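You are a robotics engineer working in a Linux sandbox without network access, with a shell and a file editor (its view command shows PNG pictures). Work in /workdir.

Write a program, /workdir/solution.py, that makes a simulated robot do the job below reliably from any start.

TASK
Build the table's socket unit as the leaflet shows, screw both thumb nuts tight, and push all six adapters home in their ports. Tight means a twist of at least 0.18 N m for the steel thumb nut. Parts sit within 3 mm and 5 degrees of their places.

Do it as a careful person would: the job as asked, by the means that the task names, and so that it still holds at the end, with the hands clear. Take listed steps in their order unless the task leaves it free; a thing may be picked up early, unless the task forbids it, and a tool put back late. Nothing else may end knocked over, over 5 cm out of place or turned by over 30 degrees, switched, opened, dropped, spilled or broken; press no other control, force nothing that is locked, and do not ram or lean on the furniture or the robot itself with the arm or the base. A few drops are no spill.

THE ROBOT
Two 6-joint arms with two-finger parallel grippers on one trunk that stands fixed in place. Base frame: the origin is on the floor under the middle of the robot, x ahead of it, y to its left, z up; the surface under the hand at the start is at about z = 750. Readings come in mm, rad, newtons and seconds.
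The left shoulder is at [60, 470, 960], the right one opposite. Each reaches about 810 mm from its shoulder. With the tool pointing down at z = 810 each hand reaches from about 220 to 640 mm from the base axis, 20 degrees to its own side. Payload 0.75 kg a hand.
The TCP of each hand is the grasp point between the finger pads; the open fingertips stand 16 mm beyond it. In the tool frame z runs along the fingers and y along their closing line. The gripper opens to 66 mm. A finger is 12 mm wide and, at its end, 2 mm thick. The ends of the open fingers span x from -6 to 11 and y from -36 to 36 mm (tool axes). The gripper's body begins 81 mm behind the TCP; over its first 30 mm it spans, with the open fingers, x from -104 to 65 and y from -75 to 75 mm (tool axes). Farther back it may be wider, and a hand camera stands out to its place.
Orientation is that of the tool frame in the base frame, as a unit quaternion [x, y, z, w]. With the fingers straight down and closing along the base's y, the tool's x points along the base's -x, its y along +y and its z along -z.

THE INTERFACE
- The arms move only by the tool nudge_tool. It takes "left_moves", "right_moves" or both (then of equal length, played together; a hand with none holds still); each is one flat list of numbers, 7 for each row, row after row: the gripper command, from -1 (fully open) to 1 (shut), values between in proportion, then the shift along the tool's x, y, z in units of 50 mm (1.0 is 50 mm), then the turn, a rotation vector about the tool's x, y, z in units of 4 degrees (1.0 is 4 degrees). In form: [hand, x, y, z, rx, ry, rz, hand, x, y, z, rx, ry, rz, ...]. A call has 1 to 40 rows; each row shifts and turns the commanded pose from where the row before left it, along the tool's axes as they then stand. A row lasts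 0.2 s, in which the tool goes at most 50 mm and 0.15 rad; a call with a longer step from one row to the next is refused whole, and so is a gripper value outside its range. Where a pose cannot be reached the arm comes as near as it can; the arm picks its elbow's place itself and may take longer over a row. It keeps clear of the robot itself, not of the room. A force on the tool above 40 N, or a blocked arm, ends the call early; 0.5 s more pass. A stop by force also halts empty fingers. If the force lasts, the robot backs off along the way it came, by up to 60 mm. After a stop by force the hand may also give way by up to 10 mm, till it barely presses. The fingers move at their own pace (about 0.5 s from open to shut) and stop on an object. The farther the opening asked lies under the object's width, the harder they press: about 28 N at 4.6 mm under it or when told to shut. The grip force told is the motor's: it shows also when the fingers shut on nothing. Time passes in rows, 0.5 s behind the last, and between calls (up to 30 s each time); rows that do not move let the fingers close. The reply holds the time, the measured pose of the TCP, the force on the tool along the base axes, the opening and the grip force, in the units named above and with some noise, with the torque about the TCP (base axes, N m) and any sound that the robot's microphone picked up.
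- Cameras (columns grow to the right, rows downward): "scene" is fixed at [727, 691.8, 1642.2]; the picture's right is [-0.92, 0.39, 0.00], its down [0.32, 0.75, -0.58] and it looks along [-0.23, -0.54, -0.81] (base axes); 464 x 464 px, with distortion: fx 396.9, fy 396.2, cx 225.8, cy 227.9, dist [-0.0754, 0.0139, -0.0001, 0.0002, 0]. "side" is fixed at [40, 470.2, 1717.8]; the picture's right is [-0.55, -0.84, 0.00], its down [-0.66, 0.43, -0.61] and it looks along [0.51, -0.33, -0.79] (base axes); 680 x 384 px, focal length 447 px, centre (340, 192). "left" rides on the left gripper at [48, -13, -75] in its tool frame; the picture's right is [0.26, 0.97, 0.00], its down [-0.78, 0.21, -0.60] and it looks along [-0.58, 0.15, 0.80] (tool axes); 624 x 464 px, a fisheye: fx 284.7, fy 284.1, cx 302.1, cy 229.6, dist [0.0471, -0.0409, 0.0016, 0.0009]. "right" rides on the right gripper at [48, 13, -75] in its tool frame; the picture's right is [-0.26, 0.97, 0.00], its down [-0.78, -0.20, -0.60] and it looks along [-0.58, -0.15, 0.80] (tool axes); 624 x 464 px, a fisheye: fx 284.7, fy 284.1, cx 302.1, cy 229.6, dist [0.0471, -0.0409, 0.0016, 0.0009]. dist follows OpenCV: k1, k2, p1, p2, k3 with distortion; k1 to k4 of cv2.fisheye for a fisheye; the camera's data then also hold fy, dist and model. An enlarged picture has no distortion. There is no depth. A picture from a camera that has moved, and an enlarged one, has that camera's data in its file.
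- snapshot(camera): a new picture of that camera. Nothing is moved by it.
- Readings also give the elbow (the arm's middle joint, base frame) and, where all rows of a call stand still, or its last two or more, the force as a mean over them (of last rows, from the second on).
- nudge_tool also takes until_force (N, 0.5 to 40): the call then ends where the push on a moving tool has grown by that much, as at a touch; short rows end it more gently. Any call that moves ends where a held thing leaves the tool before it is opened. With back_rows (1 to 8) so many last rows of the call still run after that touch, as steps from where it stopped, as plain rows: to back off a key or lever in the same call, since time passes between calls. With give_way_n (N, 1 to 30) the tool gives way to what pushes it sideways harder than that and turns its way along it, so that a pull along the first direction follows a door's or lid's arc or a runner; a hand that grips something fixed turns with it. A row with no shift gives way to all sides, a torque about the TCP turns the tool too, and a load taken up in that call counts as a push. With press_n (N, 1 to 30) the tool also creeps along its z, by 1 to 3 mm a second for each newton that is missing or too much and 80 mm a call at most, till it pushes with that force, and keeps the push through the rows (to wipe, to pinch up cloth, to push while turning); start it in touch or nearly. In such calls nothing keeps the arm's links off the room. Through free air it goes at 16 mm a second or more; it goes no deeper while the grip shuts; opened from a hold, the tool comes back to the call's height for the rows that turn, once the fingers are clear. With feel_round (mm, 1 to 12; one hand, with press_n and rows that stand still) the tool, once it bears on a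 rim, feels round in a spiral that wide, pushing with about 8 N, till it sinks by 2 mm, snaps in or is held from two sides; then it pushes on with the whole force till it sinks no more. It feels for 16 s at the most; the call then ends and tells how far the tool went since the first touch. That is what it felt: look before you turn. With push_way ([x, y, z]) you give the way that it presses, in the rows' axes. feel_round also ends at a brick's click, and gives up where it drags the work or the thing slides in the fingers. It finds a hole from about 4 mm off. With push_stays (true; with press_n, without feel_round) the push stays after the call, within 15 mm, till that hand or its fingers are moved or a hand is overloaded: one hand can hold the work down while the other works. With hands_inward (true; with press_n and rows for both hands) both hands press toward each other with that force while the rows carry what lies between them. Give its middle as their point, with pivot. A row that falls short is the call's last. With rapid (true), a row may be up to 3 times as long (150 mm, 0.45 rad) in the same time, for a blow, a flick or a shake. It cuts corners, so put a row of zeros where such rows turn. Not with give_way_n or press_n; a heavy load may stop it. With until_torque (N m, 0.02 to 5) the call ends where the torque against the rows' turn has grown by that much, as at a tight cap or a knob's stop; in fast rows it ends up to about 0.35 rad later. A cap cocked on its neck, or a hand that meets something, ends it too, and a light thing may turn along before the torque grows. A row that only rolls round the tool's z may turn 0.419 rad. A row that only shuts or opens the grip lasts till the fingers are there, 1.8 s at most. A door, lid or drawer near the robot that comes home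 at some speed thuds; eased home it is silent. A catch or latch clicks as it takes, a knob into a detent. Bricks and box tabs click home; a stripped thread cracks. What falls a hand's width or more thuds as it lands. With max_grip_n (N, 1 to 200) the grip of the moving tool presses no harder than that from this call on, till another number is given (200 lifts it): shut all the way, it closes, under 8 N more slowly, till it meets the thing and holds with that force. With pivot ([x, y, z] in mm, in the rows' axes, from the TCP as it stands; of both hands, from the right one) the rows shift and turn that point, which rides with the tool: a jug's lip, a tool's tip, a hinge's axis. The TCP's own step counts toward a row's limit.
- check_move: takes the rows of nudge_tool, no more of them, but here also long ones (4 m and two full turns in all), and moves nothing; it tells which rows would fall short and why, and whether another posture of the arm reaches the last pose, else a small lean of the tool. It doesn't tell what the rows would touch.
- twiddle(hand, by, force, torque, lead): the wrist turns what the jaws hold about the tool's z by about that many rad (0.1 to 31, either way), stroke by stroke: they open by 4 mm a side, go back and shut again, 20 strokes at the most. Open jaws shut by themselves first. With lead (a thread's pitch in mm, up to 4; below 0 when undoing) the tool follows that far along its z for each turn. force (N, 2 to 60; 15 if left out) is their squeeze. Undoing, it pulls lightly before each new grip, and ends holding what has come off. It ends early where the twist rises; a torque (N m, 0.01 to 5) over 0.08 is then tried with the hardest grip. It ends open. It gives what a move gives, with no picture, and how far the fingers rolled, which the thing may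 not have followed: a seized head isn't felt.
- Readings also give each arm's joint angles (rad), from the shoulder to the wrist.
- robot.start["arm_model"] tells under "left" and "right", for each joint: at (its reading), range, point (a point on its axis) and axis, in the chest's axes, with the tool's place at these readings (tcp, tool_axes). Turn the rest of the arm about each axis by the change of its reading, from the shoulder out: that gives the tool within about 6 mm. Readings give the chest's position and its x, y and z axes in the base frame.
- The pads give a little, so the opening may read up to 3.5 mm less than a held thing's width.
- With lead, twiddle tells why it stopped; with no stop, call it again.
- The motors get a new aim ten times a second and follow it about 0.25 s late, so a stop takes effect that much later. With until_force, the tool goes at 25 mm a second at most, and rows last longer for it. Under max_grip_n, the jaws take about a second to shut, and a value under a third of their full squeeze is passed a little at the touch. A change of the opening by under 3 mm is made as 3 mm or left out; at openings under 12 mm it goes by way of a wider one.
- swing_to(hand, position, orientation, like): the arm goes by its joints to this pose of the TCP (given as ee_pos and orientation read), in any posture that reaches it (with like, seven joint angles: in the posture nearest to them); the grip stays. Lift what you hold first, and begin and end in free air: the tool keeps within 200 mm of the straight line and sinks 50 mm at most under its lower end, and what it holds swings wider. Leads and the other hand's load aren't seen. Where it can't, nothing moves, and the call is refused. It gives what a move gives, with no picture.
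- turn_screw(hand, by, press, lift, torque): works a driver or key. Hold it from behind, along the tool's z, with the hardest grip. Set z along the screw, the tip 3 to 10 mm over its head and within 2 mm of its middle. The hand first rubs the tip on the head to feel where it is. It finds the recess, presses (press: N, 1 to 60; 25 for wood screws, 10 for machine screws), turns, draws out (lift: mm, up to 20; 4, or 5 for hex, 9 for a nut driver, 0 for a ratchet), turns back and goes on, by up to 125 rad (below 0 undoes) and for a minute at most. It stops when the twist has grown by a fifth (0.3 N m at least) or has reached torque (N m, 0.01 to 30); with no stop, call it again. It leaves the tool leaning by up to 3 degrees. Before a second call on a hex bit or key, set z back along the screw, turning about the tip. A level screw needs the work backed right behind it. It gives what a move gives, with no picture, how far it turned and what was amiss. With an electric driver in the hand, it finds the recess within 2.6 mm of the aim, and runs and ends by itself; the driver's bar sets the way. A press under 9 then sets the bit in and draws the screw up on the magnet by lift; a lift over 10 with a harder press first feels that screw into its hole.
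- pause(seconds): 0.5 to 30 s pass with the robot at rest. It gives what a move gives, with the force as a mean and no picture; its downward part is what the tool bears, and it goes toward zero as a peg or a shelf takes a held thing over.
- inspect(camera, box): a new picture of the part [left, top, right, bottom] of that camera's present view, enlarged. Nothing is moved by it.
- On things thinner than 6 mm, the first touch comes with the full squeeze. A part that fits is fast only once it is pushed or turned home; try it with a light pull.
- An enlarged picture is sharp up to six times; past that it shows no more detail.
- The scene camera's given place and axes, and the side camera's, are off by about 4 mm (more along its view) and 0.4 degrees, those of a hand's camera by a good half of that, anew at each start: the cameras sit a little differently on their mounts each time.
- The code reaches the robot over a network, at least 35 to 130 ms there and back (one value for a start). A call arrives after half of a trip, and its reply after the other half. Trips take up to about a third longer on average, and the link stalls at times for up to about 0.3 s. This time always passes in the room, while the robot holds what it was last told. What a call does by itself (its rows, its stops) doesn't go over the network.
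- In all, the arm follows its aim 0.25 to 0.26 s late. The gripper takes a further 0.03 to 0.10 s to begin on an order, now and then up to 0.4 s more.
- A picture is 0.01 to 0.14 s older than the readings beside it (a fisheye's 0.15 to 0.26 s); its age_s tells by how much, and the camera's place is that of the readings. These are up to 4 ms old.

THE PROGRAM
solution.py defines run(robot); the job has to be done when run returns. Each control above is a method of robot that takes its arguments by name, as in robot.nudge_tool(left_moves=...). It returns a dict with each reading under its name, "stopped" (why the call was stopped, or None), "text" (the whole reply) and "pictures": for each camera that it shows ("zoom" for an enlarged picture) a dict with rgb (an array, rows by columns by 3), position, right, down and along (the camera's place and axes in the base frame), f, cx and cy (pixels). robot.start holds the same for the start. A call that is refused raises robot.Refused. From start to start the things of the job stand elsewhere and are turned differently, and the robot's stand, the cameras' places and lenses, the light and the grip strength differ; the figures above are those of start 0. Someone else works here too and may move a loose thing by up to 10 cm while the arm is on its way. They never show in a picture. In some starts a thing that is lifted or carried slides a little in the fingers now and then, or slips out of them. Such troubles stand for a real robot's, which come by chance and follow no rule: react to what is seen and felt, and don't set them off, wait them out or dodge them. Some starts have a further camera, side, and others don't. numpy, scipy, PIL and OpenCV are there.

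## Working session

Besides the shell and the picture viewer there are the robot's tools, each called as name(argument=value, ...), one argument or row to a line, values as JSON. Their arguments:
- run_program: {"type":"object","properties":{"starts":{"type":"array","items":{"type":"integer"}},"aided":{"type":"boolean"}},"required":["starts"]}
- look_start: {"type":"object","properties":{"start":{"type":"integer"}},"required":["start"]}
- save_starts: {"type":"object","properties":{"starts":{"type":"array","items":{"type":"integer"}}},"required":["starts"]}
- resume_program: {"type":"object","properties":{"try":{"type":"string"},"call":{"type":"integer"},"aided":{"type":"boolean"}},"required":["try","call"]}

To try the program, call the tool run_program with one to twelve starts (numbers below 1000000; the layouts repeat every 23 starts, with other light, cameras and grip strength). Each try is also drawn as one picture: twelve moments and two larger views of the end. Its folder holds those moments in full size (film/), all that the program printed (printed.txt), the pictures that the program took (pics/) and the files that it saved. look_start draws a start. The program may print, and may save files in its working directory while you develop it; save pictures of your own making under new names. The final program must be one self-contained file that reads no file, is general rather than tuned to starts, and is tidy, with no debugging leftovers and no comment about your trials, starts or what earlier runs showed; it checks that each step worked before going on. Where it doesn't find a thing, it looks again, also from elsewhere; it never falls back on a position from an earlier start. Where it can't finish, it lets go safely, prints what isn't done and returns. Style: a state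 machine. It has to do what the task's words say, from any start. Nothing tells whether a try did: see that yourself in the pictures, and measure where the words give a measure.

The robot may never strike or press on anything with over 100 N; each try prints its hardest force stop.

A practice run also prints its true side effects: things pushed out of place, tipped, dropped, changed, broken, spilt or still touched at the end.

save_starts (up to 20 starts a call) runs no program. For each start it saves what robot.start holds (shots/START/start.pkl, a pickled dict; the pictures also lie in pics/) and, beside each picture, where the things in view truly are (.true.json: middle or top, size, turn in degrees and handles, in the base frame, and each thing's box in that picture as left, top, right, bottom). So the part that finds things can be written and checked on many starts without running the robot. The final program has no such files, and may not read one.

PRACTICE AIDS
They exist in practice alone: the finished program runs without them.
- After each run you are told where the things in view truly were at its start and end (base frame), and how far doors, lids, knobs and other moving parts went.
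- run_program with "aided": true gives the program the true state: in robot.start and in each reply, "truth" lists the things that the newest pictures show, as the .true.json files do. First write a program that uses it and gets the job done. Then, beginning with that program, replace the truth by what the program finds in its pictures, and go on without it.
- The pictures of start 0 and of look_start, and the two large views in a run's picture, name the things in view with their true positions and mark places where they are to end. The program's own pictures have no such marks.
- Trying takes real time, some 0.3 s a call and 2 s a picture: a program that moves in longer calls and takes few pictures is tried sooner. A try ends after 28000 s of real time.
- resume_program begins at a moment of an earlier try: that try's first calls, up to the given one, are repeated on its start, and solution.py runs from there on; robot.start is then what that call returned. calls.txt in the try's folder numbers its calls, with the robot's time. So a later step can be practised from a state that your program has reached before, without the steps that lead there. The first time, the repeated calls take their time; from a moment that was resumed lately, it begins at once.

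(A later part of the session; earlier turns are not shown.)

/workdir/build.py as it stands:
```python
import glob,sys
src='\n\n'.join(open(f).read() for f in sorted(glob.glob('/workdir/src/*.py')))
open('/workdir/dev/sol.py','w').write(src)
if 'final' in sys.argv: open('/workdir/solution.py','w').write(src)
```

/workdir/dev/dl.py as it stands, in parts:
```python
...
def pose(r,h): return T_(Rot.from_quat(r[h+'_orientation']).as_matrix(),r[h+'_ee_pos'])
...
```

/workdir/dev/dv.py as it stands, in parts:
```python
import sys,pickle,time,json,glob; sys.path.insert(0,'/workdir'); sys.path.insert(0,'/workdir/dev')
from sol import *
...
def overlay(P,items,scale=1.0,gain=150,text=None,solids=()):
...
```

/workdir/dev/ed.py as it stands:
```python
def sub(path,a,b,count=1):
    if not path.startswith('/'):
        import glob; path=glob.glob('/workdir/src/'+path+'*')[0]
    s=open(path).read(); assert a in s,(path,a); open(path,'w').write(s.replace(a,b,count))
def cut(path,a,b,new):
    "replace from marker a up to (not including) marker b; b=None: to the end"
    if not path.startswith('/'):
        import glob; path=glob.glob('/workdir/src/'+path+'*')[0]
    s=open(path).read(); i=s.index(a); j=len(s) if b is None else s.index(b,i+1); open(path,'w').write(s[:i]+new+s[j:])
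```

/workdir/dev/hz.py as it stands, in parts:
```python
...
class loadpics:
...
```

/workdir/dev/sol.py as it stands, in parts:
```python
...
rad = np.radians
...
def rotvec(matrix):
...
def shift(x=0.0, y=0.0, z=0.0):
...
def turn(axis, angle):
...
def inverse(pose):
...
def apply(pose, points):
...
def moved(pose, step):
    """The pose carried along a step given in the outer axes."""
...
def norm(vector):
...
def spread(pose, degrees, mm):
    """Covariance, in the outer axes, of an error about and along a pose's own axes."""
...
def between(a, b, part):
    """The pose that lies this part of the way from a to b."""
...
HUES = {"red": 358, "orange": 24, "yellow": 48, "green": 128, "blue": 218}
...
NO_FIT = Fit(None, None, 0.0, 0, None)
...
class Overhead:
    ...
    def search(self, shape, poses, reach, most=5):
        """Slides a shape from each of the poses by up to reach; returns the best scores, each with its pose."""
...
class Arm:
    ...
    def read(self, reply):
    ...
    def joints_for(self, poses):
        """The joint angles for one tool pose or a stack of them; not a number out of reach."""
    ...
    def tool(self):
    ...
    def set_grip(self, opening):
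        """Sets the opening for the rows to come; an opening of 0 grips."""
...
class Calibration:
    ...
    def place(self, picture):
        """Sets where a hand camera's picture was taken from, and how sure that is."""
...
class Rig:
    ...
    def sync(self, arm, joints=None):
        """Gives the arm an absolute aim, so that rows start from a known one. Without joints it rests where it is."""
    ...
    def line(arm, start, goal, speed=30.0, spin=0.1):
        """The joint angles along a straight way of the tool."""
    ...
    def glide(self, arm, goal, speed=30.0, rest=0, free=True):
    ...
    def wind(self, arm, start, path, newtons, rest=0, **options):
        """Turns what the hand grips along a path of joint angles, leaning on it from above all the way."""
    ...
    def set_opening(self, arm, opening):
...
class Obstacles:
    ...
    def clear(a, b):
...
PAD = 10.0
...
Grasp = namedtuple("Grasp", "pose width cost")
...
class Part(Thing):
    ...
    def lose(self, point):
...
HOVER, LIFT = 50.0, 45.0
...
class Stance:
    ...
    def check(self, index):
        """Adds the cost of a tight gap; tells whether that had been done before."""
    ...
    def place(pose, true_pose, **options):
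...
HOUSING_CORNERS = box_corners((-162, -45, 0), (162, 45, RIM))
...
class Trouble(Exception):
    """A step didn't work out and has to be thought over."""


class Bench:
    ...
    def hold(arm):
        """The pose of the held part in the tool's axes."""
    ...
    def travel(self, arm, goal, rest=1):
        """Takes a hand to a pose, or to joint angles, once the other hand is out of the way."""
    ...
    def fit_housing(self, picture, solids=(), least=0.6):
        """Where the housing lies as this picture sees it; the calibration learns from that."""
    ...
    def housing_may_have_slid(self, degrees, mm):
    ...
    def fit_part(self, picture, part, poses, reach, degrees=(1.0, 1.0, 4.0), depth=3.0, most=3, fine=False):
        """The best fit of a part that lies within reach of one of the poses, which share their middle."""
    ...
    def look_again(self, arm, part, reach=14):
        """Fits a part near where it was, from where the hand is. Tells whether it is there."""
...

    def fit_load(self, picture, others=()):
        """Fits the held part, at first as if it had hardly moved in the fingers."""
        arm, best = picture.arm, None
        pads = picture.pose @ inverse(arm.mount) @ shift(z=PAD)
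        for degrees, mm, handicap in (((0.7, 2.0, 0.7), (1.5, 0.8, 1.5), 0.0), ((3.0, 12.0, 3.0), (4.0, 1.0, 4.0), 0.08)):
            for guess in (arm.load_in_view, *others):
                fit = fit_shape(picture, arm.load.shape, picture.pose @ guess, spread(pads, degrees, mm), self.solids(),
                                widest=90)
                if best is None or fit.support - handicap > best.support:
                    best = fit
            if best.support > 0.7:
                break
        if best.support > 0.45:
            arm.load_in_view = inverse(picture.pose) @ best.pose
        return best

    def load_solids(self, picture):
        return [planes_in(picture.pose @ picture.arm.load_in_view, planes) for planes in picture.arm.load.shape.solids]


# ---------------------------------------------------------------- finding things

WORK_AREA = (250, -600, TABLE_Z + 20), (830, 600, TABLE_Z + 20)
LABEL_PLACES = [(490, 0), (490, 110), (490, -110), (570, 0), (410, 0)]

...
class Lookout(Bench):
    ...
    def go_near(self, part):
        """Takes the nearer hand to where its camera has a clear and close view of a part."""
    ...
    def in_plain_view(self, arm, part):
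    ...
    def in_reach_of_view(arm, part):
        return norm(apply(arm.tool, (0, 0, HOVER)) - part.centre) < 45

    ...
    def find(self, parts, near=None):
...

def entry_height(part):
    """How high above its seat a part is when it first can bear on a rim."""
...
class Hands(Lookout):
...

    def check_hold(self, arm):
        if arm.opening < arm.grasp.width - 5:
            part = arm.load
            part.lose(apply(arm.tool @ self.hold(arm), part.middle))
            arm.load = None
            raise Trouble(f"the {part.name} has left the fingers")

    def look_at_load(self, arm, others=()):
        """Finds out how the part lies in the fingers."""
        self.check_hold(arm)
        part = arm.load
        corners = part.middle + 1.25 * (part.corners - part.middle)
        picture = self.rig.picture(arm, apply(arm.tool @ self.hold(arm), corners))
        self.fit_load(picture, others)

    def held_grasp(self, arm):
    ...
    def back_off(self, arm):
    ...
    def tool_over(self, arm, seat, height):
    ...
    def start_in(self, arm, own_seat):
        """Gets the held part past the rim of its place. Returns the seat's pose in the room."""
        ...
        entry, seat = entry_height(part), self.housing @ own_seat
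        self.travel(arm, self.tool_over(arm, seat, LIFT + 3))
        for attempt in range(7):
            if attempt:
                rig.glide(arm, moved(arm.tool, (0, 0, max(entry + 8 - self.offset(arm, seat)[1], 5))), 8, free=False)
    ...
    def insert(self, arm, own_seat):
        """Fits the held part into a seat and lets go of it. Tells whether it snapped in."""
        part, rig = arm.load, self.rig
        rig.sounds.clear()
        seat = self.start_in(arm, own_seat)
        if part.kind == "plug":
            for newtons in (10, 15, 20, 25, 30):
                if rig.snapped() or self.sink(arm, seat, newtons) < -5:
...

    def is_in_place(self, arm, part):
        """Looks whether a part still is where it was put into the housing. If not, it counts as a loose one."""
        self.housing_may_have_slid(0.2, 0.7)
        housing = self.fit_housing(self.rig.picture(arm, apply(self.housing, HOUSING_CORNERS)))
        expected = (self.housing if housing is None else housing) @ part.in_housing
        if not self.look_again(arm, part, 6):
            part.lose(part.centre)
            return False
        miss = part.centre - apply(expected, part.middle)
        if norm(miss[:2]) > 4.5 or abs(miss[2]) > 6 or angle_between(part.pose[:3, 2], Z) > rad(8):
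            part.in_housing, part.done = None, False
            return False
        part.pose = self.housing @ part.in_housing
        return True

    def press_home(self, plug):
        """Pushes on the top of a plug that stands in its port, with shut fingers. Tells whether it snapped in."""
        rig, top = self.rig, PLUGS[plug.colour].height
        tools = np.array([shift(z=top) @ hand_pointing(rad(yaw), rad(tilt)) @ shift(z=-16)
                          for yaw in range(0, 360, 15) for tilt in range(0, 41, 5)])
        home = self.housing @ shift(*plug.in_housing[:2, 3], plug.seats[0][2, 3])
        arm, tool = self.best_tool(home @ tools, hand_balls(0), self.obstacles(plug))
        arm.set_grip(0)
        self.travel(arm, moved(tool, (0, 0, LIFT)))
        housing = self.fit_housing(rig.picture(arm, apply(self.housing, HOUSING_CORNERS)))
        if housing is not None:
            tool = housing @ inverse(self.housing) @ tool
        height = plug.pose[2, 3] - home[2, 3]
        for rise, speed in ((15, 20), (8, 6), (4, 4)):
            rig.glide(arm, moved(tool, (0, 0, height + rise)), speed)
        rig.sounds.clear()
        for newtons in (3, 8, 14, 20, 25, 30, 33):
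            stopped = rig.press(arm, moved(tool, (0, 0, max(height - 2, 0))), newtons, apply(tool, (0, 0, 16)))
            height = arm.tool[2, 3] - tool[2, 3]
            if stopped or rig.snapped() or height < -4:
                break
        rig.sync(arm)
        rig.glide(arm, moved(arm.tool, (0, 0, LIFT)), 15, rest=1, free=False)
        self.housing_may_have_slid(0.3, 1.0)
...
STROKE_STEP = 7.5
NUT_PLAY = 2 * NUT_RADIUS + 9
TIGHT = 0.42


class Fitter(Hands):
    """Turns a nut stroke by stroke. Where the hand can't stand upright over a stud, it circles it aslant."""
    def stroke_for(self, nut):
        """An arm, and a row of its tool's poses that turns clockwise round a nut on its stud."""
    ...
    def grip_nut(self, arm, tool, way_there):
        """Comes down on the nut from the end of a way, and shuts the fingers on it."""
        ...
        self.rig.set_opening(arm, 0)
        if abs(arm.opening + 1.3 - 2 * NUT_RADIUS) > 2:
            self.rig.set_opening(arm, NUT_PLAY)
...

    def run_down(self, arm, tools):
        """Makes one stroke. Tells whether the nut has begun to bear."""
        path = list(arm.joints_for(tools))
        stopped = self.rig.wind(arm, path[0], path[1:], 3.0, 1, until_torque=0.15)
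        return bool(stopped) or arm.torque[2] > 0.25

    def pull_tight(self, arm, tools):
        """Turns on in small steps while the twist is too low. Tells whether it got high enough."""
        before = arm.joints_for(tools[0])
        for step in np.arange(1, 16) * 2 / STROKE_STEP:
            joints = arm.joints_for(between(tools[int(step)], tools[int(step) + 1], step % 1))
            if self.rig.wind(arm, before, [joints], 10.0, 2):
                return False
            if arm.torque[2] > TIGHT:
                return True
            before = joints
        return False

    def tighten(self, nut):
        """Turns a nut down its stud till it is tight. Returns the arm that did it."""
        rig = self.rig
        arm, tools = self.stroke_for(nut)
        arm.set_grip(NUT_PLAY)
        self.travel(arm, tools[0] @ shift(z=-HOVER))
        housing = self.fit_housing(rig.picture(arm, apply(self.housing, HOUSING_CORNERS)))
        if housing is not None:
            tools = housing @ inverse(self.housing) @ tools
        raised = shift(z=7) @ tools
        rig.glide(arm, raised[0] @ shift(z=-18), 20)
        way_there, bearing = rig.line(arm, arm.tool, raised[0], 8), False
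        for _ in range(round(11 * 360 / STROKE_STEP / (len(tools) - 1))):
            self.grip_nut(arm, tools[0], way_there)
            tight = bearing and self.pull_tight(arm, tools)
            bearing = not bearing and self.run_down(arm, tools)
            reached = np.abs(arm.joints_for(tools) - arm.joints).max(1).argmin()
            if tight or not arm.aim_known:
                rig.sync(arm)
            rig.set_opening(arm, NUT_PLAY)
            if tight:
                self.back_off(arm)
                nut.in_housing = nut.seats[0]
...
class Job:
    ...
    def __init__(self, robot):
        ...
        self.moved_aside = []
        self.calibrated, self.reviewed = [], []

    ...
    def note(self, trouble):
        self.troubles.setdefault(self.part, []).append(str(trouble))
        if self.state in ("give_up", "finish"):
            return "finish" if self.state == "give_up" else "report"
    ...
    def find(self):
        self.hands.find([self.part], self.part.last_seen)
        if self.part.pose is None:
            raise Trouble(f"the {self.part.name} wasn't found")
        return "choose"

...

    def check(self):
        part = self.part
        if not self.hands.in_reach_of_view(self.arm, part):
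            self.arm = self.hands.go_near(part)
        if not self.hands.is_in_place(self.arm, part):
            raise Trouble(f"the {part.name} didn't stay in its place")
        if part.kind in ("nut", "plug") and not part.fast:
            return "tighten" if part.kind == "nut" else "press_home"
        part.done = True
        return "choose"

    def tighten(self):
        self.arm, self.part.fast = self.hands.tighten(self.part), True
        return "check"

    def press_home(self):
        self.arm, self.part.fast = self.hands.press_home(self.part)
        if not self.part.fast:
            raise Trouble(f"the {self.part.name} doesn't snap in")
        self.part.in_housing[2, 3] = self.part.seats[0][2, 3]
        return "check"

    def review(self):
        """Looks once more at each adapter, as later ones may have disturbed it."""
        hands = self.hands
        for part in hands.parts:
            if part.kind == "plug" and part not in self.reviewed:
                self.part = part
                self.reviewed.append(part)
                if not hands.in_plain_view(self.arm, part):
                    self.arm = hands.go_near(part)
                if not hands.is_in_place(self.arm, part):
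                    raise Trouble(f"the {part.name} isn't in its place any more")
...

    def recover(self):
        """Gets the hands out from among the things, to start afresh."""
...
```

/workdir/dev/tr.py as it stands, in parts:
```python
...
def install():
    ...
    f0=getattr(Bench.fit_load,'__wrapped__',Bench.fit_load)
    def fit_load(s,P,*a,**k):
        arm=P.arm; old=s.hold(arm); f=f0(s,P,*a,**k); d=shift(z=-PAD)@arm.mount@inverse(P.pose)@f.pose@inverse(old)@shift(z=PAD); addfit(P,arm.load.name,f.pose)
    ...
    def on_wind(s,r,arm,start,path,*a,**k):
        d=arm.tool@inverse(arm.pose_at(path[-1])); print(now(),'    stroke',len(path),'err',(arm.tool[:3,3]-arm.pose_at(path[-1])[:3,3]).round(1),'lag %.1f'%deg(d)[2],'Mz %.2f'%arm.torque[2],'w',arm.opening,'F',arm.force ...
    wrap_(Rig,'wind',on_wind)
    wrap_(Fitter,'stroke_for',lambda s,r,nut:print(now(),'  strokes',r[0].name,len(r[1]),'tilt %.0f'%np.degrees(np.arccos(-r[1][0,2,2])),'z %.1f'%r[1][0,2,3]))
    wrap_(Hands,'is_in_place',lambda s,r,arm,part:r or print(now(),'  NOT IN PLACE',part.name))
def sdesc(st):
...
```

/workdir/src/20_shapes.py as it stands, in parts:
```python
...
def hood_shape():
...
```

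```bash
cd /workdir; cp -r src /tmp/src_0850; cat > /tmp/e1.py <<'EOF'
import sys; sys.path.insert(0,'/workdir/dev')
from ed import *
cut('70','    def fit_load(','    def load_solids','''    def fit_load(self, picture, others=()):
        """Fits the held part: at first as if it had hardly moved in the fingers, at last as if it had slid or swung."""
        arm, part, solids = picture.arm, picture.arm.load, self.solids()
        pads = picture.pose @ inverse(arm.mount) @ shift(z=PAD)
        poses = [picture.pose @ guess for guess in (arm.load_in_view, *others)]
        ribs = [poses[0] @ shift(x=mm) for mm in (-6, -3, 3, 6) if part.kind == "hood"]
        ways = [way - (way @ pads[:3, 1]) * pads[:3, 1] for way in (-Z, pads[:3, 2])]
        slid = [moved(pads @ turn(Y, rad(angle)) @ inverse(pads) @ poses[0], step) for angle in (0, -15, 15, -30, 30)
                for step in (0 * Z, *(mm * way for way in ways for mm in (6, 13)))]
        tight, loose = spread(pads, (0.7, 2.0, 0.7), (1.5, 0.8, 1.5)), spread(pads, (3.0, 12.0, 3.0), (4.0, 1.0, 4.0))
        score, best = -1.0, NO_FIT
        for guesses, doubt, handicap, enough in ((poses, tight, 0.0, 1.0), (ribs, tight, 0.01, 0.72), (poses, loose, 0.08, 0.66),
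                                                 (slid, loose / 3, 0.13, 0.0)):
            for guess in guesses:
                fit = fit_shape(picture, part.shape, guess, doubt, solids, widest=90)
                if fit.support - handicap > score and fit.count >= 0.6 * best.count:
                    score, best = fit.support - handicap, fit
            if score > enough:
                break
        if best.support > 0.45:
            arm.load_in_view = inverse(picture.pose) @ best.pose
        return best

''')
cut('80','    def check_hold(','    def look_at_load','''    def check_hold(self, arm):
        """Makes sure that the fingers still hold their part, if only by a thinner piece of it."""
        if arm.opening < EMPTY:
            part = arm.load
            part.lose(apply(arm.tool @ self.hold(arm), part.middle))
            arm.load = None
            raise Trouble(f"the {part.name} has left the fingers")
        if arm.opening < arm.grasp.width - 5:
            arm.grasp = Grasp(arm.grasp.pose, arm.opening + PAD_GIVE, arm.grasp.cost + POOR_HOLD)

''')
sub('80','def entry_height(part):','''EMPTY, PAD_GIVE, POOR_HOLD = 3.0, 1.2, 9.0


def entry_height(part):''')
sub('80','''        corners = part.middle + 1.25 * (part.corners - part.middle)
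        picture = self.rig.picture(arm, apply(arm.tool @ self.hold(arm), corners))
        self.fit_load(picture, others)
''','''        for size in (1.25, 1.9):
            corners = part.middle + size * (part.corners - part.middle)
            picture = self.rig.picture(arm, apply(arm.tool @ self.hold(arm), corners))
            if self.fit_load(picture, others).support > 0.6:
                break
''')
sub('80','''        self.travel(arm, self.tool_over(arm, seat, LIFT + 3))
        for attempt''','''        self.travel(arm, self.tool_over(arm, seat, LIFT + 3))
        self.look_at_load(arm)
        for attempt''')
sub('80','''        rig.sounds.clear()
        seat = self.start_in(arm, own_seat)
''','''        rig.sounds.clear()
        arm.grasp = arm.grasp._replace(cost=arm.grasp.cost + POOR_HOLD / 2)
        seat = self.start_in(arm, own_seat)
''')
sub('80','''        """Fits the held part into a seat and lets go of it. Tells whether it snapped in."""
''','''        """Fits the held part into a seat and lets go of it. Tells whether it snapped in.

        Each try makes the hold count as a poorer one, so that a part that won't go in is taken anew."""
''')
cut('80','    def is_in_place(','    def press_home','''    def is_in_place(self, arm, part):
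        """Looks whether a part stands in its seat. A nut or a plug may be only part of the way in: notes how far."""
        self.housing_may_have_slid(0.2, 0.7)
        housing = self.fit_housing(self.rig.picture(arm, apply(self.housing, HOUSING_CORNERS)))
        own_seat = shift(z=part.seats[0][2, 3] - part.in_housing[2, 3]) @ part.in_housing
        seat = (self.housing if housing is None else housing) @ own_seat
        most = entry_height(part) if part.kind in ("nut", "plug") else 0.0
        corners = part.middle + (1 + 6 / part.radius) * (part.corners - part.middle)
        height = self.height_in_seat(self.rig.picture(arm, apply(seat, np.r_[corners, corners + most * Z])), part, seat, most)
        if height is None:
            return False
        part.in_housing = own_seat @ shift(z=height if height > 4 else 0)
        part.pose = self.housing @ part.in_housing
        return True

    def height_in_seat(self, picture, part, seat, most):
        """How high, up to most, a part stands in a seat; None if it fits better elsewhere, or not at all."""
        solids, middle = self.solids(part), apply(seat, part.middle)
        doubt = spread(shift(*middle), 0.4 if part.kind == "hood" else 1.5, (1.0, 1.0, 1.5))
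        fits = [fit_shape(picture, part.shape, moved(seat, height * Z), doubt, solids) for height in np.arange(0, most + 1, 3)]
        best = max(fits, key=lambda fit: fit.support - 0.004 * (fit.pose[2, 3] - seat[2, 3]))
        if part.kind != "nut":
            free = self.fit_part(picture, part, [best.pose], 6, 4.0 * min(1, 40 / part.radius))
            best = free if free.support > best.support + 0.08 else best
        miss = apply(best.pose, part.middle) - middle
        if best.support < 0.55 or norm(miss[:2]) > 4.5 or not -5 < miss[2] < most + 5 or best.pose[2, 2] < np.cos(rad(8)):
            return None
        return min(miss[2], most)

    def find_in_seat(self, part):
        """Looks whether a missing part that was last seen by its seat has dropped into it."""
        seat, last_seen = self.housing @ part.seats[0], part.last_seen
        if last_seen is not None and norm((last_seen - seat[:3, 3])[:2]) < 40:
            part.pose, part.in_housing = seat, part.seats[0]
            if not self.is_in_place(self.go_near(part), part):
                part.lose(last_seen)

''')
sub('70','''    """A step didn't work out and has to be thought over."""
''','''    """A step didn't work out and has to be thought over. Its weight tells how much patience it uses up."""

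    def __init__(self, text, weight=1):
        super().__init__(text)
        self.weight = weight
''')
sub('90','''        self.troubles.setdefault(self.part, []).append(str(trouble))
''','''        self.troubles.setdefault(self.part, []).extend([str(trouble)] * getattr(trouble, "weight", 1))
''')
sub('90','''        self.hands.find([self.part], self.part.last_seen)
        if self.part.pose is None:
            raise Trouble(f"the {self.part.name} wasn't found")
''','''        self.hands.find_in_seat(self.part)
        self.hands.find([self.part], self.part.last_seen)
        if self.part.pose is None:
            raise Trouble(f"the {self.part.name} wasn't found", 4)
''')
cut('90','    def check(self):','    def tighten','''    def check(self):
        """Looks whether the part is in its seat; if it doesn't seem so, once more from a better place."""
        part, hands = self.part, self.hands
        at_hand = self.arm is not None and (hands.in_reach_of_view(self.arm, part) or hands.in_plain_view(self.arm, part))
        if not (at_hand and hands.is_in_place(self.arm, part)):
            self.arm = hands.go_near(part)
            if not hands.is_in_place(self.arm, part):
                part.in_housing, part.fast = None, False
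                if part.kind == "nut" or not hands.look_again(self.arm, part):
                    part.lose(part.centre)
                raise Trouble(f"the {part.name} didn't stay in its place")
        if part.fast and part.in_housing[2, 3] > part.seats[0][2, 3]:
            part.fast = False
            raise Trouble(f"the {part.name} stands too high", 2)
        if part.kind in ("nut", "plug") and not part.fast:
            return "tighten" if part.kind == "nut" else "press_home"
        part.done = True
        return "choose"

''')
cut('90','    def review(self):','    def recover','''    def review(self):
        """Has each adapter checked once more, as later ones may have disturbed it."""
        if self.reviewed:
            return "finish"
        self.reviewed = True
        for part in self.hands.parts:
            part.done = part.kind != "plug"
        return "choose"

''')
sub('90','self.calibrated, self.reviewed = [], []','self.calibrated, self.reviewed = [], False')
sub('90','''        self.part.in_housing[2, 3] = self.part.seats[0][2, 3]
''','')
sub('75','''        return norm(apply(arm.tool, (0, 0, HOVER)) - part.centre) < 45''','''        return part.kind != "hood" and norm(apply(arm.tool, (0, 0, HOVER)) - part.centre) < 45''')
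sub('85','TIGHT = 0.42','''TIGHT, FIRM, SLIP = 0.18, 0.26, 0.1''')
sub('85','''class Fitter(Hands):''','''def twist_felt(arm):
    """The torque against a clockwise turn of the tool, with the wrist's own friction in it."""
    return float(-arm.torque @ arm.tool[:3, 2])


class Fitter(Hands):''')
sub('85','abs(arm.opening + 1.3 - 2','abs(arm.opening + PAD_GIVE - 2')
cut('85','    def run_down(',None,'''    def run_down(self, arm, tools):
        """Makes one stroke. Returns the twist at its end, or None if a rising twist has stopped it."""
        path = list(arm.joints_for(tools))
        stopped = self.rig.wind(arm, path[0], path[1:], 3.0, 1, until_torque=0.15)
        return None if stopped else twist_felt(arm)

    def pull_tight(self, arm, tools, friction):
        """Turns on in small steps till the twist is firm or the fingers slip. Returns the highest that it was."""
        before, twists, highest = arm.joints_for(tools[0]), [0.0], 0.0
        for step in np.arange(1, 13) * 3 / STROKE_STEP:
            joints = arm.joints_for(between(tools[int(step)], tools[int(step) + 1], step % 1))
            if self.rig.wind(arm, before, [joints], 4.0, 2):
                break
            twists.append(twist_felt(arm) - friction)
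            before, highest = joints, max(highest, np.mean(twists[-2:]))
            if highest > FIRM or twists[-1] < highest - SLIP:
                break
        return highest

    def tighten(self, nut):
        """Turns a nut down its stud till two pulls in a row find it tight. Returns the arm that did it."""
        rig = self.rig
        arm, tools = self.stroke_for(nut)
        arm.set_grip(NUT_PLAY)
        self.travel(arm, tools[0] @ shift(z=-HOVER))
        housing = self.fit_housing(rig.picture(arm, apply(self.housing, HOUSING_CORNERS)))
        if housing is not None:
            tools = housing @ inverse(self.housing) @ tools
        raised = shift(z=7) @ tools
        rig.glide(arm, raised[0] @ shift(z=-18), 20)
        way_there = rig.line(arm, arm.tool, raised[0], 8)
        free_twists, bearing, tight_pulls = [0.08], False, 0
        for _ in range(round(11 * 360 / STROKE_STEP / (len(tools) - 1))):
            self.grip_nut(arm, tools[0], way_there)
            friction = np.median(free_twists)
            if bearing:
                twist = self.pull_tight(arm, tools, friction)
                bearing, tight_pulls = twist > 0.6 * TIGHT, (tight_pulls + 1) * (twist >= TIGHT)
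            else:
                twist = self.run_down(arm, tools)
                bearing = twist is None or twist > friction + 0.15
                free_twists += [] if bearing else [twist]
            reached = np.abs(arm.joints_for(tools) - arm.joints).max(1).argmin()
            if bearing or not arm.aim_known:
                rig.sync(arm)
            rig.set_opening(arm, NUT_PLAY)
            if tight_pulls == 2:
                self.back_off(arm)
                self.housing_may_have_slid(2.0, 4.0)
                return arm
            way_there = list(arm.joints_for(raised[reached::-1]))
        raise Trouble(f"the {nut.name} doesn't get tight", 4)
''')
sub('/workdir/dev/tr.py',"'Mz %.2f'%arm.torque[2]","'tw %.0f'%(100*twist_felt(arm))")
sub('/workdir/dev/tr.py',"    wrap_(Hands,'is_in_place'","""    wrap_(Fitter,'pull_tight',lambda s,r,arm,tools,fr:print(now(),'  PULL %.0f friction %.0f'%(100*r,100*fr)))
    wrap_(Hands,'height_in_seat',lambda s,r,P,part,seat,most:(addfit(P,part.name,None if r is None else moved(seat,r*Z)),print(now(),f'    #{P.kept} height',None if r is None else round(r,1),tru(s,part,seat))))
    wrap_(Hands,'is_in_place'""")
EOF
python3 /tmp/e1.py && python3 build.py
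cat > dev/h2.py <<'EOF'
"refit all load pictures of runs from the previous hold; compare with truth"
from tr import *
import re
from dv import overlay
from montage import montage
ims=[]; show=sys.argv[2:]; N=0; T0=time.time(); stats={}
for d in sorted(glob.glob(f'/workdir/runs/{sys.argv[1]}*')):
    run=d.split('/')[-1]; lines=open(d+'/log.txt').read().split('\n'); L=loadpics(run); n=0
    cks=sorted(int(os.path.basename(f)[:4]) for f in glob.glob(d+'/ck/*.pkl')); cur=None
    sh=np.array([float(x) for x in re.search(r'R shift \[([^\]]*)\]','\n'.join(lines)).group(1).split()])
    for l in lines:
        m=re.search(r'\[(\d+)\] ([A-Z_]+) ?(.*)',l)
        if m: n=int(m.group(1)); state=m.group(2)
        m=re.search(r'#(\d+) load sup ([\d.]+) n (\d+).*TRUE [a-z ]+\[([^\]]*)\] y(\S+) t(\S+)',l)
        if not m: continue
        P=L[int(m.group(1))]; c=max(c for c in cks if c<=n)
        if c!=cur: job=reload_job(run,c); cur=c
        b=job.hands; part=next(p for p in b.parts if L.SH[p.name] is P.fits[0][0]); old=P.fits[0][1]
        P.arm.load=part; keep_=part.pose; part.pose=None; t=time.time(); f=b.fit_load(P); t=time.time()-t; part.pose=keep_
        mid=(part.corners.min(0)+part.corners.max(0))/2; T=np.array([float(x) for x in m.group(4).split(',')])+sh
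        e0,e1=apply(old,mid)-T,apply(f.pose,mid)-T; ang=np.degrees(norm(rotvec(inverse(old)@f.pose)))
        stats.setdefault(part.tone if part.tone not in HUES else part.kind,[]).append((f.support,f.count,t))
        if norm(e0-e1)>1.5 or ang>2.5 or f.support<0.62: print(run[-2:],m.group(1),state[:3],part.name,'old',m.group(2),e0.round(),'new %.2f'%f.support,f.count,e1.round(),'ang %.0f'%ang,'tilt %.0f/%s'%(np.degrees(np.arccos(f.pose[2,2].clip(-1,1))),m.group(6)))
        if f'{run[-2:]}:{m.group(1)}' in show: ims.append(overlay(P,[(part.shape,f.pose)]))
for k,v in stats.items(): v=np.array(v); print(k,len(v),'sup',np.percentile(v[:,0],[0,10,50]),'n',np.percentile(v[:,1],[0,10,50]),'t',v[:,2].mean().round(2),v[:,2].max().round(1))
if ims: montage(ims,'/workdir/v/m.png',2,1.2)
EOF
cd dev; time python3 h2.py 026
```

```text
81 110 INS yellow module old 0.75 [-0.  2. -0.] new 0.80 107 [-0.  1.  0.] ang 3 tilt 1/1
81 129 INS grey hood old 0.96 [-1.  1. -1.] new 0.90 386 [-1.  7. -2.] ang 1 tilt 1/0
81 154 TAK left nut old 0.53 [-1. -1. -2.] new 0.55 81 [-1. -1. -2.] ang 0 tilt 1/1
81 167 LAY white plug old 0.92 [ 1.  0. -1.] new 0.92 134 [ 1.  0. -0.] ang 4 tilt 91/91
81 191 INS blue plug old 0.59 [ 0.  0. -1.] new 0.69 42 [ 1.  4. -3.] ang 13 tilt 13/0
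81 193 INS blue plug old 0.50 [ 0. -0. -0.] new 0.66 33 [ 1.  3. -1.] ang 3 tilt 1/1
81 206 TAK green plug old 0.59 [-0.  1. -0.] new 0.58 58 [-0.  1. -0.] ang 0 tilt 3/3
85 146 INS grey hood old 0.97 [-2.  0. -2.] new 0.98 140 [-2.  4. -2.] ang 0 tilt 0/0
85 151 TAK grey hood old 0.87 [-1.  5. -2.] new 0.92 366 [-1. -1. -1.] ang 1 tilt 1/1
85 152 INS grey hood old 0.88 [-2.  5. -2.] new 0.91 365 [-2. -1. -2.] ang 0 tilt 1/1
85 154 INS grey hood old 0.89 [-1.  5. -2.] new 0.91 355 [-1. -1. -2.] ang 0 tilt 1/1
85 156 INS grey hood old 0.87 [-2.  5. -1.] new 0.90 356 [-2. -1. -1.] ang 0 tilt 1/0
85 158 INS grey hood old 0.88 [-2.  5. -2.] new 0.85 339 [-2. -1. -1.] ang 0 tilt 1/1
85 160 INS grey hood old 0.86 [-1.  4. -2.] new 0.85 337 [-1. -1. -2.] ang 0 tilt 1/1
85 162 INS grey hood old 0.83 [-2.  5. -2.] new 0.84 329 [-2. -1. -1.] ang 0 tilt 2/1
85 164 INS grey hood old 0.82 [-1.  4. -2.] new 0.87 316 [-2. -1. -1.] ang 0 tilt 1/0
85 166 REC grey hood old 0.84 [-1.  5. -3.] new 0.86 317 [-1. -1. -2.] ang 0 tilt 1/1
85 167 LAY grey hood old 0.84 [-0.  5. -2.] new 0.89 318 [-0. -1. -1.] ang 0 tilt 1/1
85 172 INS grey hood old 0.95 [-1. -0. -2.] new 0.97 133 [-1.  6. -2.] ang 0 tilt 1/0
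85 177 TAK grey hood old 0.78 [-2.  5. -5.] new 0.91 343 [-2. -1. -2.] ang 1 tilt 4/4
85 178 INS grey hood old 0.82 [-2.  4. -4.] new 0.90 345 [-1. -1. -1.] ang 1 tilt 1/1
85 180 INS grey hood old 0.83 [-2.  3. -3.] new 0.87 346 [-2. -1. -1.] ang 1 tilt 1/0
85 184 INS grey hood old 0.95 [-1. -2. -2.] new 0.97 81 [-1. -4. -2.] ang 0 tilt 0/0
86 139 TAK grey hood old 0.81 [1. 3. 3.] new 0.94 371 [ 1. -3.  2.] ang 1 tilt 1/0
86 140 INS grey hood old 0.88 [-0.  5.  1.] new 0.92 369 [-0. -1.  0.] ang 0 tilt 1/1
86 142 INS grey hood old 0.87 [-1.  5.  0.] new 0.91 363 [-1. -1. -0.] ang 0 tilt 2/2
86 144 INS grey hood old 0.87 [-0.  6.  1.] new 0.92 352 [-0.  0.  0.] ang 0 tilt 1/2
86 146 INS grey hood old 0.88 [-1.  6.  0.] new 0.89 345 [-0. -0. -0.] ang 0 tilt 1/1
86 148 INS grey hood old 0.88 [-0.  6.  0.] new 0.91 347 [-0. -0. -0.] ang 0 tilt 2/2
86 150 INS grey hood old 0.89 [-1.  5.  1.] new 0.89 341 [-1.  0.  0.] ang 1 tilt 2/2
86 152 INS grey hood old 0.88 [-0.  5.  0.] new 0.90 345 [-0.  0. -1.] ang 1 tilt 1/2
86 154 REC grey hood old 0.88 [-1.  6.  1.] new 0.88 333 [-0. -0.  1.] ang 0 tilt 0/1
86 155 INS grey hood old 0.88 [-1.  5.  1.] new 0.90 335 [-1. -0.  0.] ang 1 tilt 1/1
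86 157 INS grey hood old 0.88 [-1.  5.  0.] new 0.90 334 [-1.  0. -0.] ang 1 tilt 1/2
86 159 INS grey hood old 0.89 [-0.  6.  0.] new 0.89 332 [-0.  1. -0.] ang 0 tilt 1/2
86 161 INS grey hood old 0.90 [-1.  5.  1.] new 0.89 310 [-1. -1.  0.] ang 0 tilt 1/1
86 163 INS grey hood old 0.92 [-0.  6.  1.] new 0.91 310 [-0.  0. -0.] ang 0 tilt 1/2
86 165 INS grey hood old 0.92 [-1.  7.  1.] new 0.91 296 [-1.  1.  0.] ang 0 tilt 1/2
86 167 INS grey hood old 0.92 [-1.  7.  1.] new 0.89 291 [-1.  0. -0.] ang 0 tilt 2/2
86 169 REC grey hood old 0.90 [-1.  7.  0.] new 0.85 284 [-1.  1.  0.] ang 1 tilt 1/2
86 170 INS grey hood old 0.89 [-1.  6.  0.] new 0.84 285 [-1.  0. -0.] ang 0 tilt 0/0
86 172 INS grey hood old 0.91 [-1.  6.  1.] new 0.89 278 [-1.  0. -0.] ang 0 tilt 2/2
86 181 TAK right nut old 0.52 [-0. -3.  0.] new 0.53 83 [-0. -3.  0.] ang 0 tilt 0/0
86 195 TAK left nut old 0.56 [-0. -2.  2.] new 0.58 81 [ 0. -2.  1.] ang 0 tilt 0/1
86 229 INS blue plug old 0.68 [-1.  0. -0.] new 0.59 35 [-1.  0. -0.] ang 0 tilt 0/1
86 231 INS blue plug old 0.59 [-0. -0. -0.] new 0.57 35 [-0. -0. -0.] ang 0 tilt 0/1
86 237 INS green plug old 0.56 [-1. -1. -0.] new 0.53 55 [-1. -1. -0.] ang 0 tilt 1/1
87 150 INS grey hood old 0.94 [-0. -1. -0.] new 0.94 134 [-0.  2. -0.] ang 0 tilt 1/1
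87 155 TAK grey hood old 0.88 [-1.  6. -0.] new 0.88 399 [-1. -0.  0.] ang 0 tilt 1/1
87 156 INS grey hood old 0.85 [-1.  6.  0.] new 0.87 397 [-1. -0.  0.] ang 0 tilt 0/0
87 158 INS grey hood old 0.87 [-0.  6.  0.] new 0.93 387 [-0.  0.  0.] ang 0 tilt 1/1
87 160 INS grey hood old 0.86 [-0.  6.  0.] new 0.91 373 [-1. -0.  0.] ang 0 tilt 0/1
87 162 INS grey hood old 0.87 [-0.  6.  0.] new 0.93 379 [-1.  0.  0.] ang 0 tilt 1/2
87 164 INS grey hood old 0.86 [-1.  5. -0.] new 0.91 364 [-1. -0.  0.] ang 1 tilt 1/1
87 166 INS grey hood old 0.87 [-1.  6. -1.] new 0.91 354 [-1. -0. -0.] ang 1 tilt 2/1
87 168 INS grey hood old 0.87 [-0.  6. -0.] new 0.86 354 [-1. -0.  0.] ang 0 tilt 1/1
87 170 REC grey hood old 0.86 [-0.  6.  0.] new 0.93 341 [-1. -0.  1.] ang 0 tilt 1/1
87 171 INS grey hood old 0.90 [-0.  6. -0.] new 0.89 341 [-0. -0.  0.] ang 0 tilt 0/0
87 173 INS grey hood old 0.85 [-1.  6. -1.] new 0.88 336 [-1. -0. -0.] ang 0 tilt 1/1
87 175 INS grey hood old 0.85 [-0.  5. -0.] new 0.88 325 [-0. -0.  0.] ang 0 tilt 1/1
87 177 INS grey hood old 0.79 [-2.  5. -2.] new 0.89 311 [-1. -0.  0.] ang 3 tilt 2/2
87 184 REC grey hood old 0.73 [-2.  4. -2.] new 0.84 311 [-1. -0.  1.] ang 3 tilt 2/2
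87 188 GIV grey hood old 0.73 [-2.  5. -2.] new 0.67 322 [-1.  3. -1.] ang 1 tilt 3/1
88 143 INS grey hood old 0.92 [-1. -5. -1.] new 0.92 345 [-1.  1. -1.] ang 0 tilt 1/0
88 145 INS grey hood old 0.90 [-0. -4. -1.] new 0.91 327 [-0.  2. -1.] ang 0 tilt 2/2
88 147 INS grey hood old 0.93 [-1. -4. -2.] new 0.92 323 [-1.  2. -1.] ang 0 tilt 2/2
88 149 INS grey hood old 0.93 [-1. -6. -1.] new 0.91 318 [-1.  1. -1.] ang 1 tilt 1/1
88 151 INS grey hood old 0.92 [-1. -4. -1.] new 0.92 307 [-1.  2. -1.] ang 0 tilt 2/2
88 153 INS grey hood old 0.93 [-1. -4. -1.] new 0.91 304 [-1.  2. -1.] ang 0 tilt 1/1
88 155 INS grey hood old 0.94 [-0. -5. -1.] new 0.92 288 [-0.  1. -1.] ang 0 tilt 2/2
88 157 REC grey hood old 0.94 [-1. -4. -1.] new 0.90 280 [-1.  2. -1.] ang 0 tilt 0/0
88 158 INS grey hood old 0.93 [-1. -5. -1.] new 0.90 280 [-1.  1. -1.] ang 0 tilt 0/0
88 160 INS grey hood old 0.94 [-1. -5. -1.] new 0.89 274 [-1.  1. -1.] ang 0 tilt 0/1
88 162 INS grey hood old 0.91 [-0. -5. -1.] new 0.89 268 [-0.  1. -1.] ang 0 tilt 2/2
88 164 INS grey hood old 0.91 [-1. -5. -1.] new 0.93 72 [-1. -7. -1.] ang 1 tilt 1/1
88 166 REC grey hood old 0.92 [-1. -5. -1.] new 0.88 266 [-1.  1. -1.] ang 1 tilt 1/1
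88 167 LAY grey hood old 0.91 [-1. -6. -1.] new 0.91 266 [-1. -0. -1.] ang 1 tilt 1/1
88 172 INS grey hood old 0.94 [-1. -2. -1.] new 0.92 145 [-1. -7. -1.] ang 0 tilt 1/0
89 139 INS grey hood old 0.87 [1. 1. 1.] new 0.85 432 [ 1. -5.  1.] ang 0 tilt 1/1
90 150 INS grey hood old 0.93 [-2.  2. -1.] new 0.96 159 [-2. -4. -1.] ang 0 tilt 1/1
90 155 TAK grey hood old 0.89 [-2.  6. -1.] new 0.93 367 [-2. -0. -1.] ang 1 tilt 1/1
90 156 INS grey hood old 0.89 [-2.  6. -1.] new 0.92 366 [-2. -0. -1.] ang 1 tilt 0/0
90 158 INS grey hood old 0.90 [-1.  6. -2.] new 0.91 345 [-1. -0. -1.] ang 0 tilt 2/2
90 160 INS grey hood old 0.75 [-1.  5. -2.] new 0.75 335 [-1.  1. -1.] ang 2 tilt 4/5
90 162 INS grey hood old 0.97 [-2.  5. -1.] new 0.93 75 [-2.  1. -1.] ang 0 tilt 0/0
91 65 TAK black module old 0.76 [-0. -0. -3.] new 0.75 132 [-0. -0. -4.] ang 5 tilt 3/1
91 104 TAK green module old 0.70 [-0.  1.  2.] new 0.87 117 [0. 0. 2.] ang 3 tilt 3/0
black 37 sup [0.75 0.79 0.87] n [ 90.   99.6 132. ] t 0.03 0.0
white 45 sup [0.83 0.87 0.93] n [106. 117. 140.] t 0.03 0.0
module 189 sup [0.65 0.79 0.88] n [ 47.   75.8 115. ] t 0.03 0.7
grey 114 sup [0.66 0.84 0.91] n [ 56.  269.8 338. ] t 0.25 1.7
steel 37 sup [0.53 0.64 0.8 ] n [66. 70. 81.] t 0.12 0.8
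plug 35 sup [0.53 0.62 0.78] n [31. 35. 57.] t 0.18 0.7
real	2m55.904s
user	2m47.170s
sys	0m2.796s
```

```bash
cd /workdir/dev; cat dv.py | head -40; cat > h3.py <<'EOF'
"support of a held hood against its shift along the length"
from tr import *
from dv import overlay
from montage import montage
ims=[]
for a in sys.argv[1:]:
    run,i=a.split(':'); P=loadpics('026_start'+run)[int(i)]; old=P.fits[0][1]; S=hood_shape(); pads=P.pose@inverse(P.arm.mount)@shift(z=PAD)
    fits=[fit_shape(P,S,old@shift(x=mm),spread(pads,(0.7,2,0.7),(1.5,.8,1.5)),[],widest=90) for mm in range(-9,10,3)]
    print(a,[f"{(inverse(old)@f.pose)[0,3]:.1f}:{f.support:.2f}" for f in fits])
    ims.append(np.clip(P.raw.astype(float)*1.5,0,255).astype(np.uint8)); ims.append(overlay(P,[(S,fits[3].pose)]))
montage(ims,'/workdir/v/m.png',2,1.0)
EOF
python3 h3.py 81:129 89:139
```

```text
import sys,pickle,time,json,glob; sys.path.insert(0,'/workdir'); sys.path.insert(0,'/workdir/dev')
from sol import *
from montage import montage
np.set_printoptions(suppress=True,linewidth=170,precision=2)
def told(r,h): return frame(Rotation.from_quat(r[h+'_orientation']).as_matrix(),r[h+'_ee_pos'])
def jq(r,h): return np.delete(np.array(r[h+'_joint angles']),2)
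def handpic(c,p,r,tc=None):
    P=Picture(p,tc)
    if c in('left','right'):
        M=inverse(P.told_pose)@told(r,c); P.blockers=[planes_in(M,s) for s in finger_solids(r[c+'_width'])]
    return P
def overlay(P,items,scale=1.0,gain=150,text=None,solids=()):
    im=cv2.resize(np.clip(P.rgb[:,:,::-1]*gain,0,255).astype(np.uint8),None,fx=scale,fy=scale,interpolation=cv2.INTER_CUBIC)
    cols=[(255,0,255),(0,255,255),(255,255,0),(0,255,0)]
    for k,(shape,pose) in enumerate(items):
        eye=(inverse(pose)@P.pose)[:3,3]; pts=shape.seen_from(eye)[0]; pts=pts[~hidden(eye,pts,shape.solids)]; W=apply(pose,pts); W=W[P.shows(W,solids)]
        for x,y in (P.pixels(W)+.5)*scale-.5: cv2.circle(im,(int(round(x*4)),int(round(y*4))),3,cols[k%4],-1,shift=2)
    if text: cv2.putText(im,text,(5,18),0,.55,(0,255,255),2)
    return im
def fp(T): return f"{T[:3,3].round(1)} r{np.degrees(rotvec(T)).round(2)}"
def rectify(P,F,xr,yr,step=1.0,grid=50,gain=150):
    "view of the plane z=0 of frame F; image right = F x, up = F y"
    xs,ys=np.meshgrid(np.arange(xr[0],xr[1],step),np.arange(yr[1],yr[0],-step))
    im=np.clip(P.colours(P.pixels(apply(F,np.stack([xs,ys,0*xs],-1))))[:,:,::-1]*gain,0,255).astype(np.uint8).copy()
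    if grid:
        for x in range(int(np.ceil(xr[0]/grid))*grid,int(xr[1]),grid):
            cv2.putText(im,str(x),(int((x-xr[0])/step)+2,12),0,.4,(0,255,255),1); im[::4,int((x-xr[0])/step)]=(0,255,255)
        for y in range(int(np.ceil(yr[0]/grid))*grid,int(yr[1]),grid):
            r=min(len(im)-1,int((yr[1]-y)/step)); cv2.putText(im,str(y),(2,r-2),0,.4,(0,255,255),1); im[r,::4]=(0,255,255)
    return im
81:129 ['-7.7:0.60', '-5.9:0.59', '-1.5:0.60', '-0.3:0.63', '4.3:0.64', '5.8:0.63', '7.1:0.65']
89:139 ['-9.1:0.54', '-3.0:0.57', '-0.1:0.58', '0.8:0.55', '1.2:0.57', '6.0:0.58', '6.0:0.58']
```

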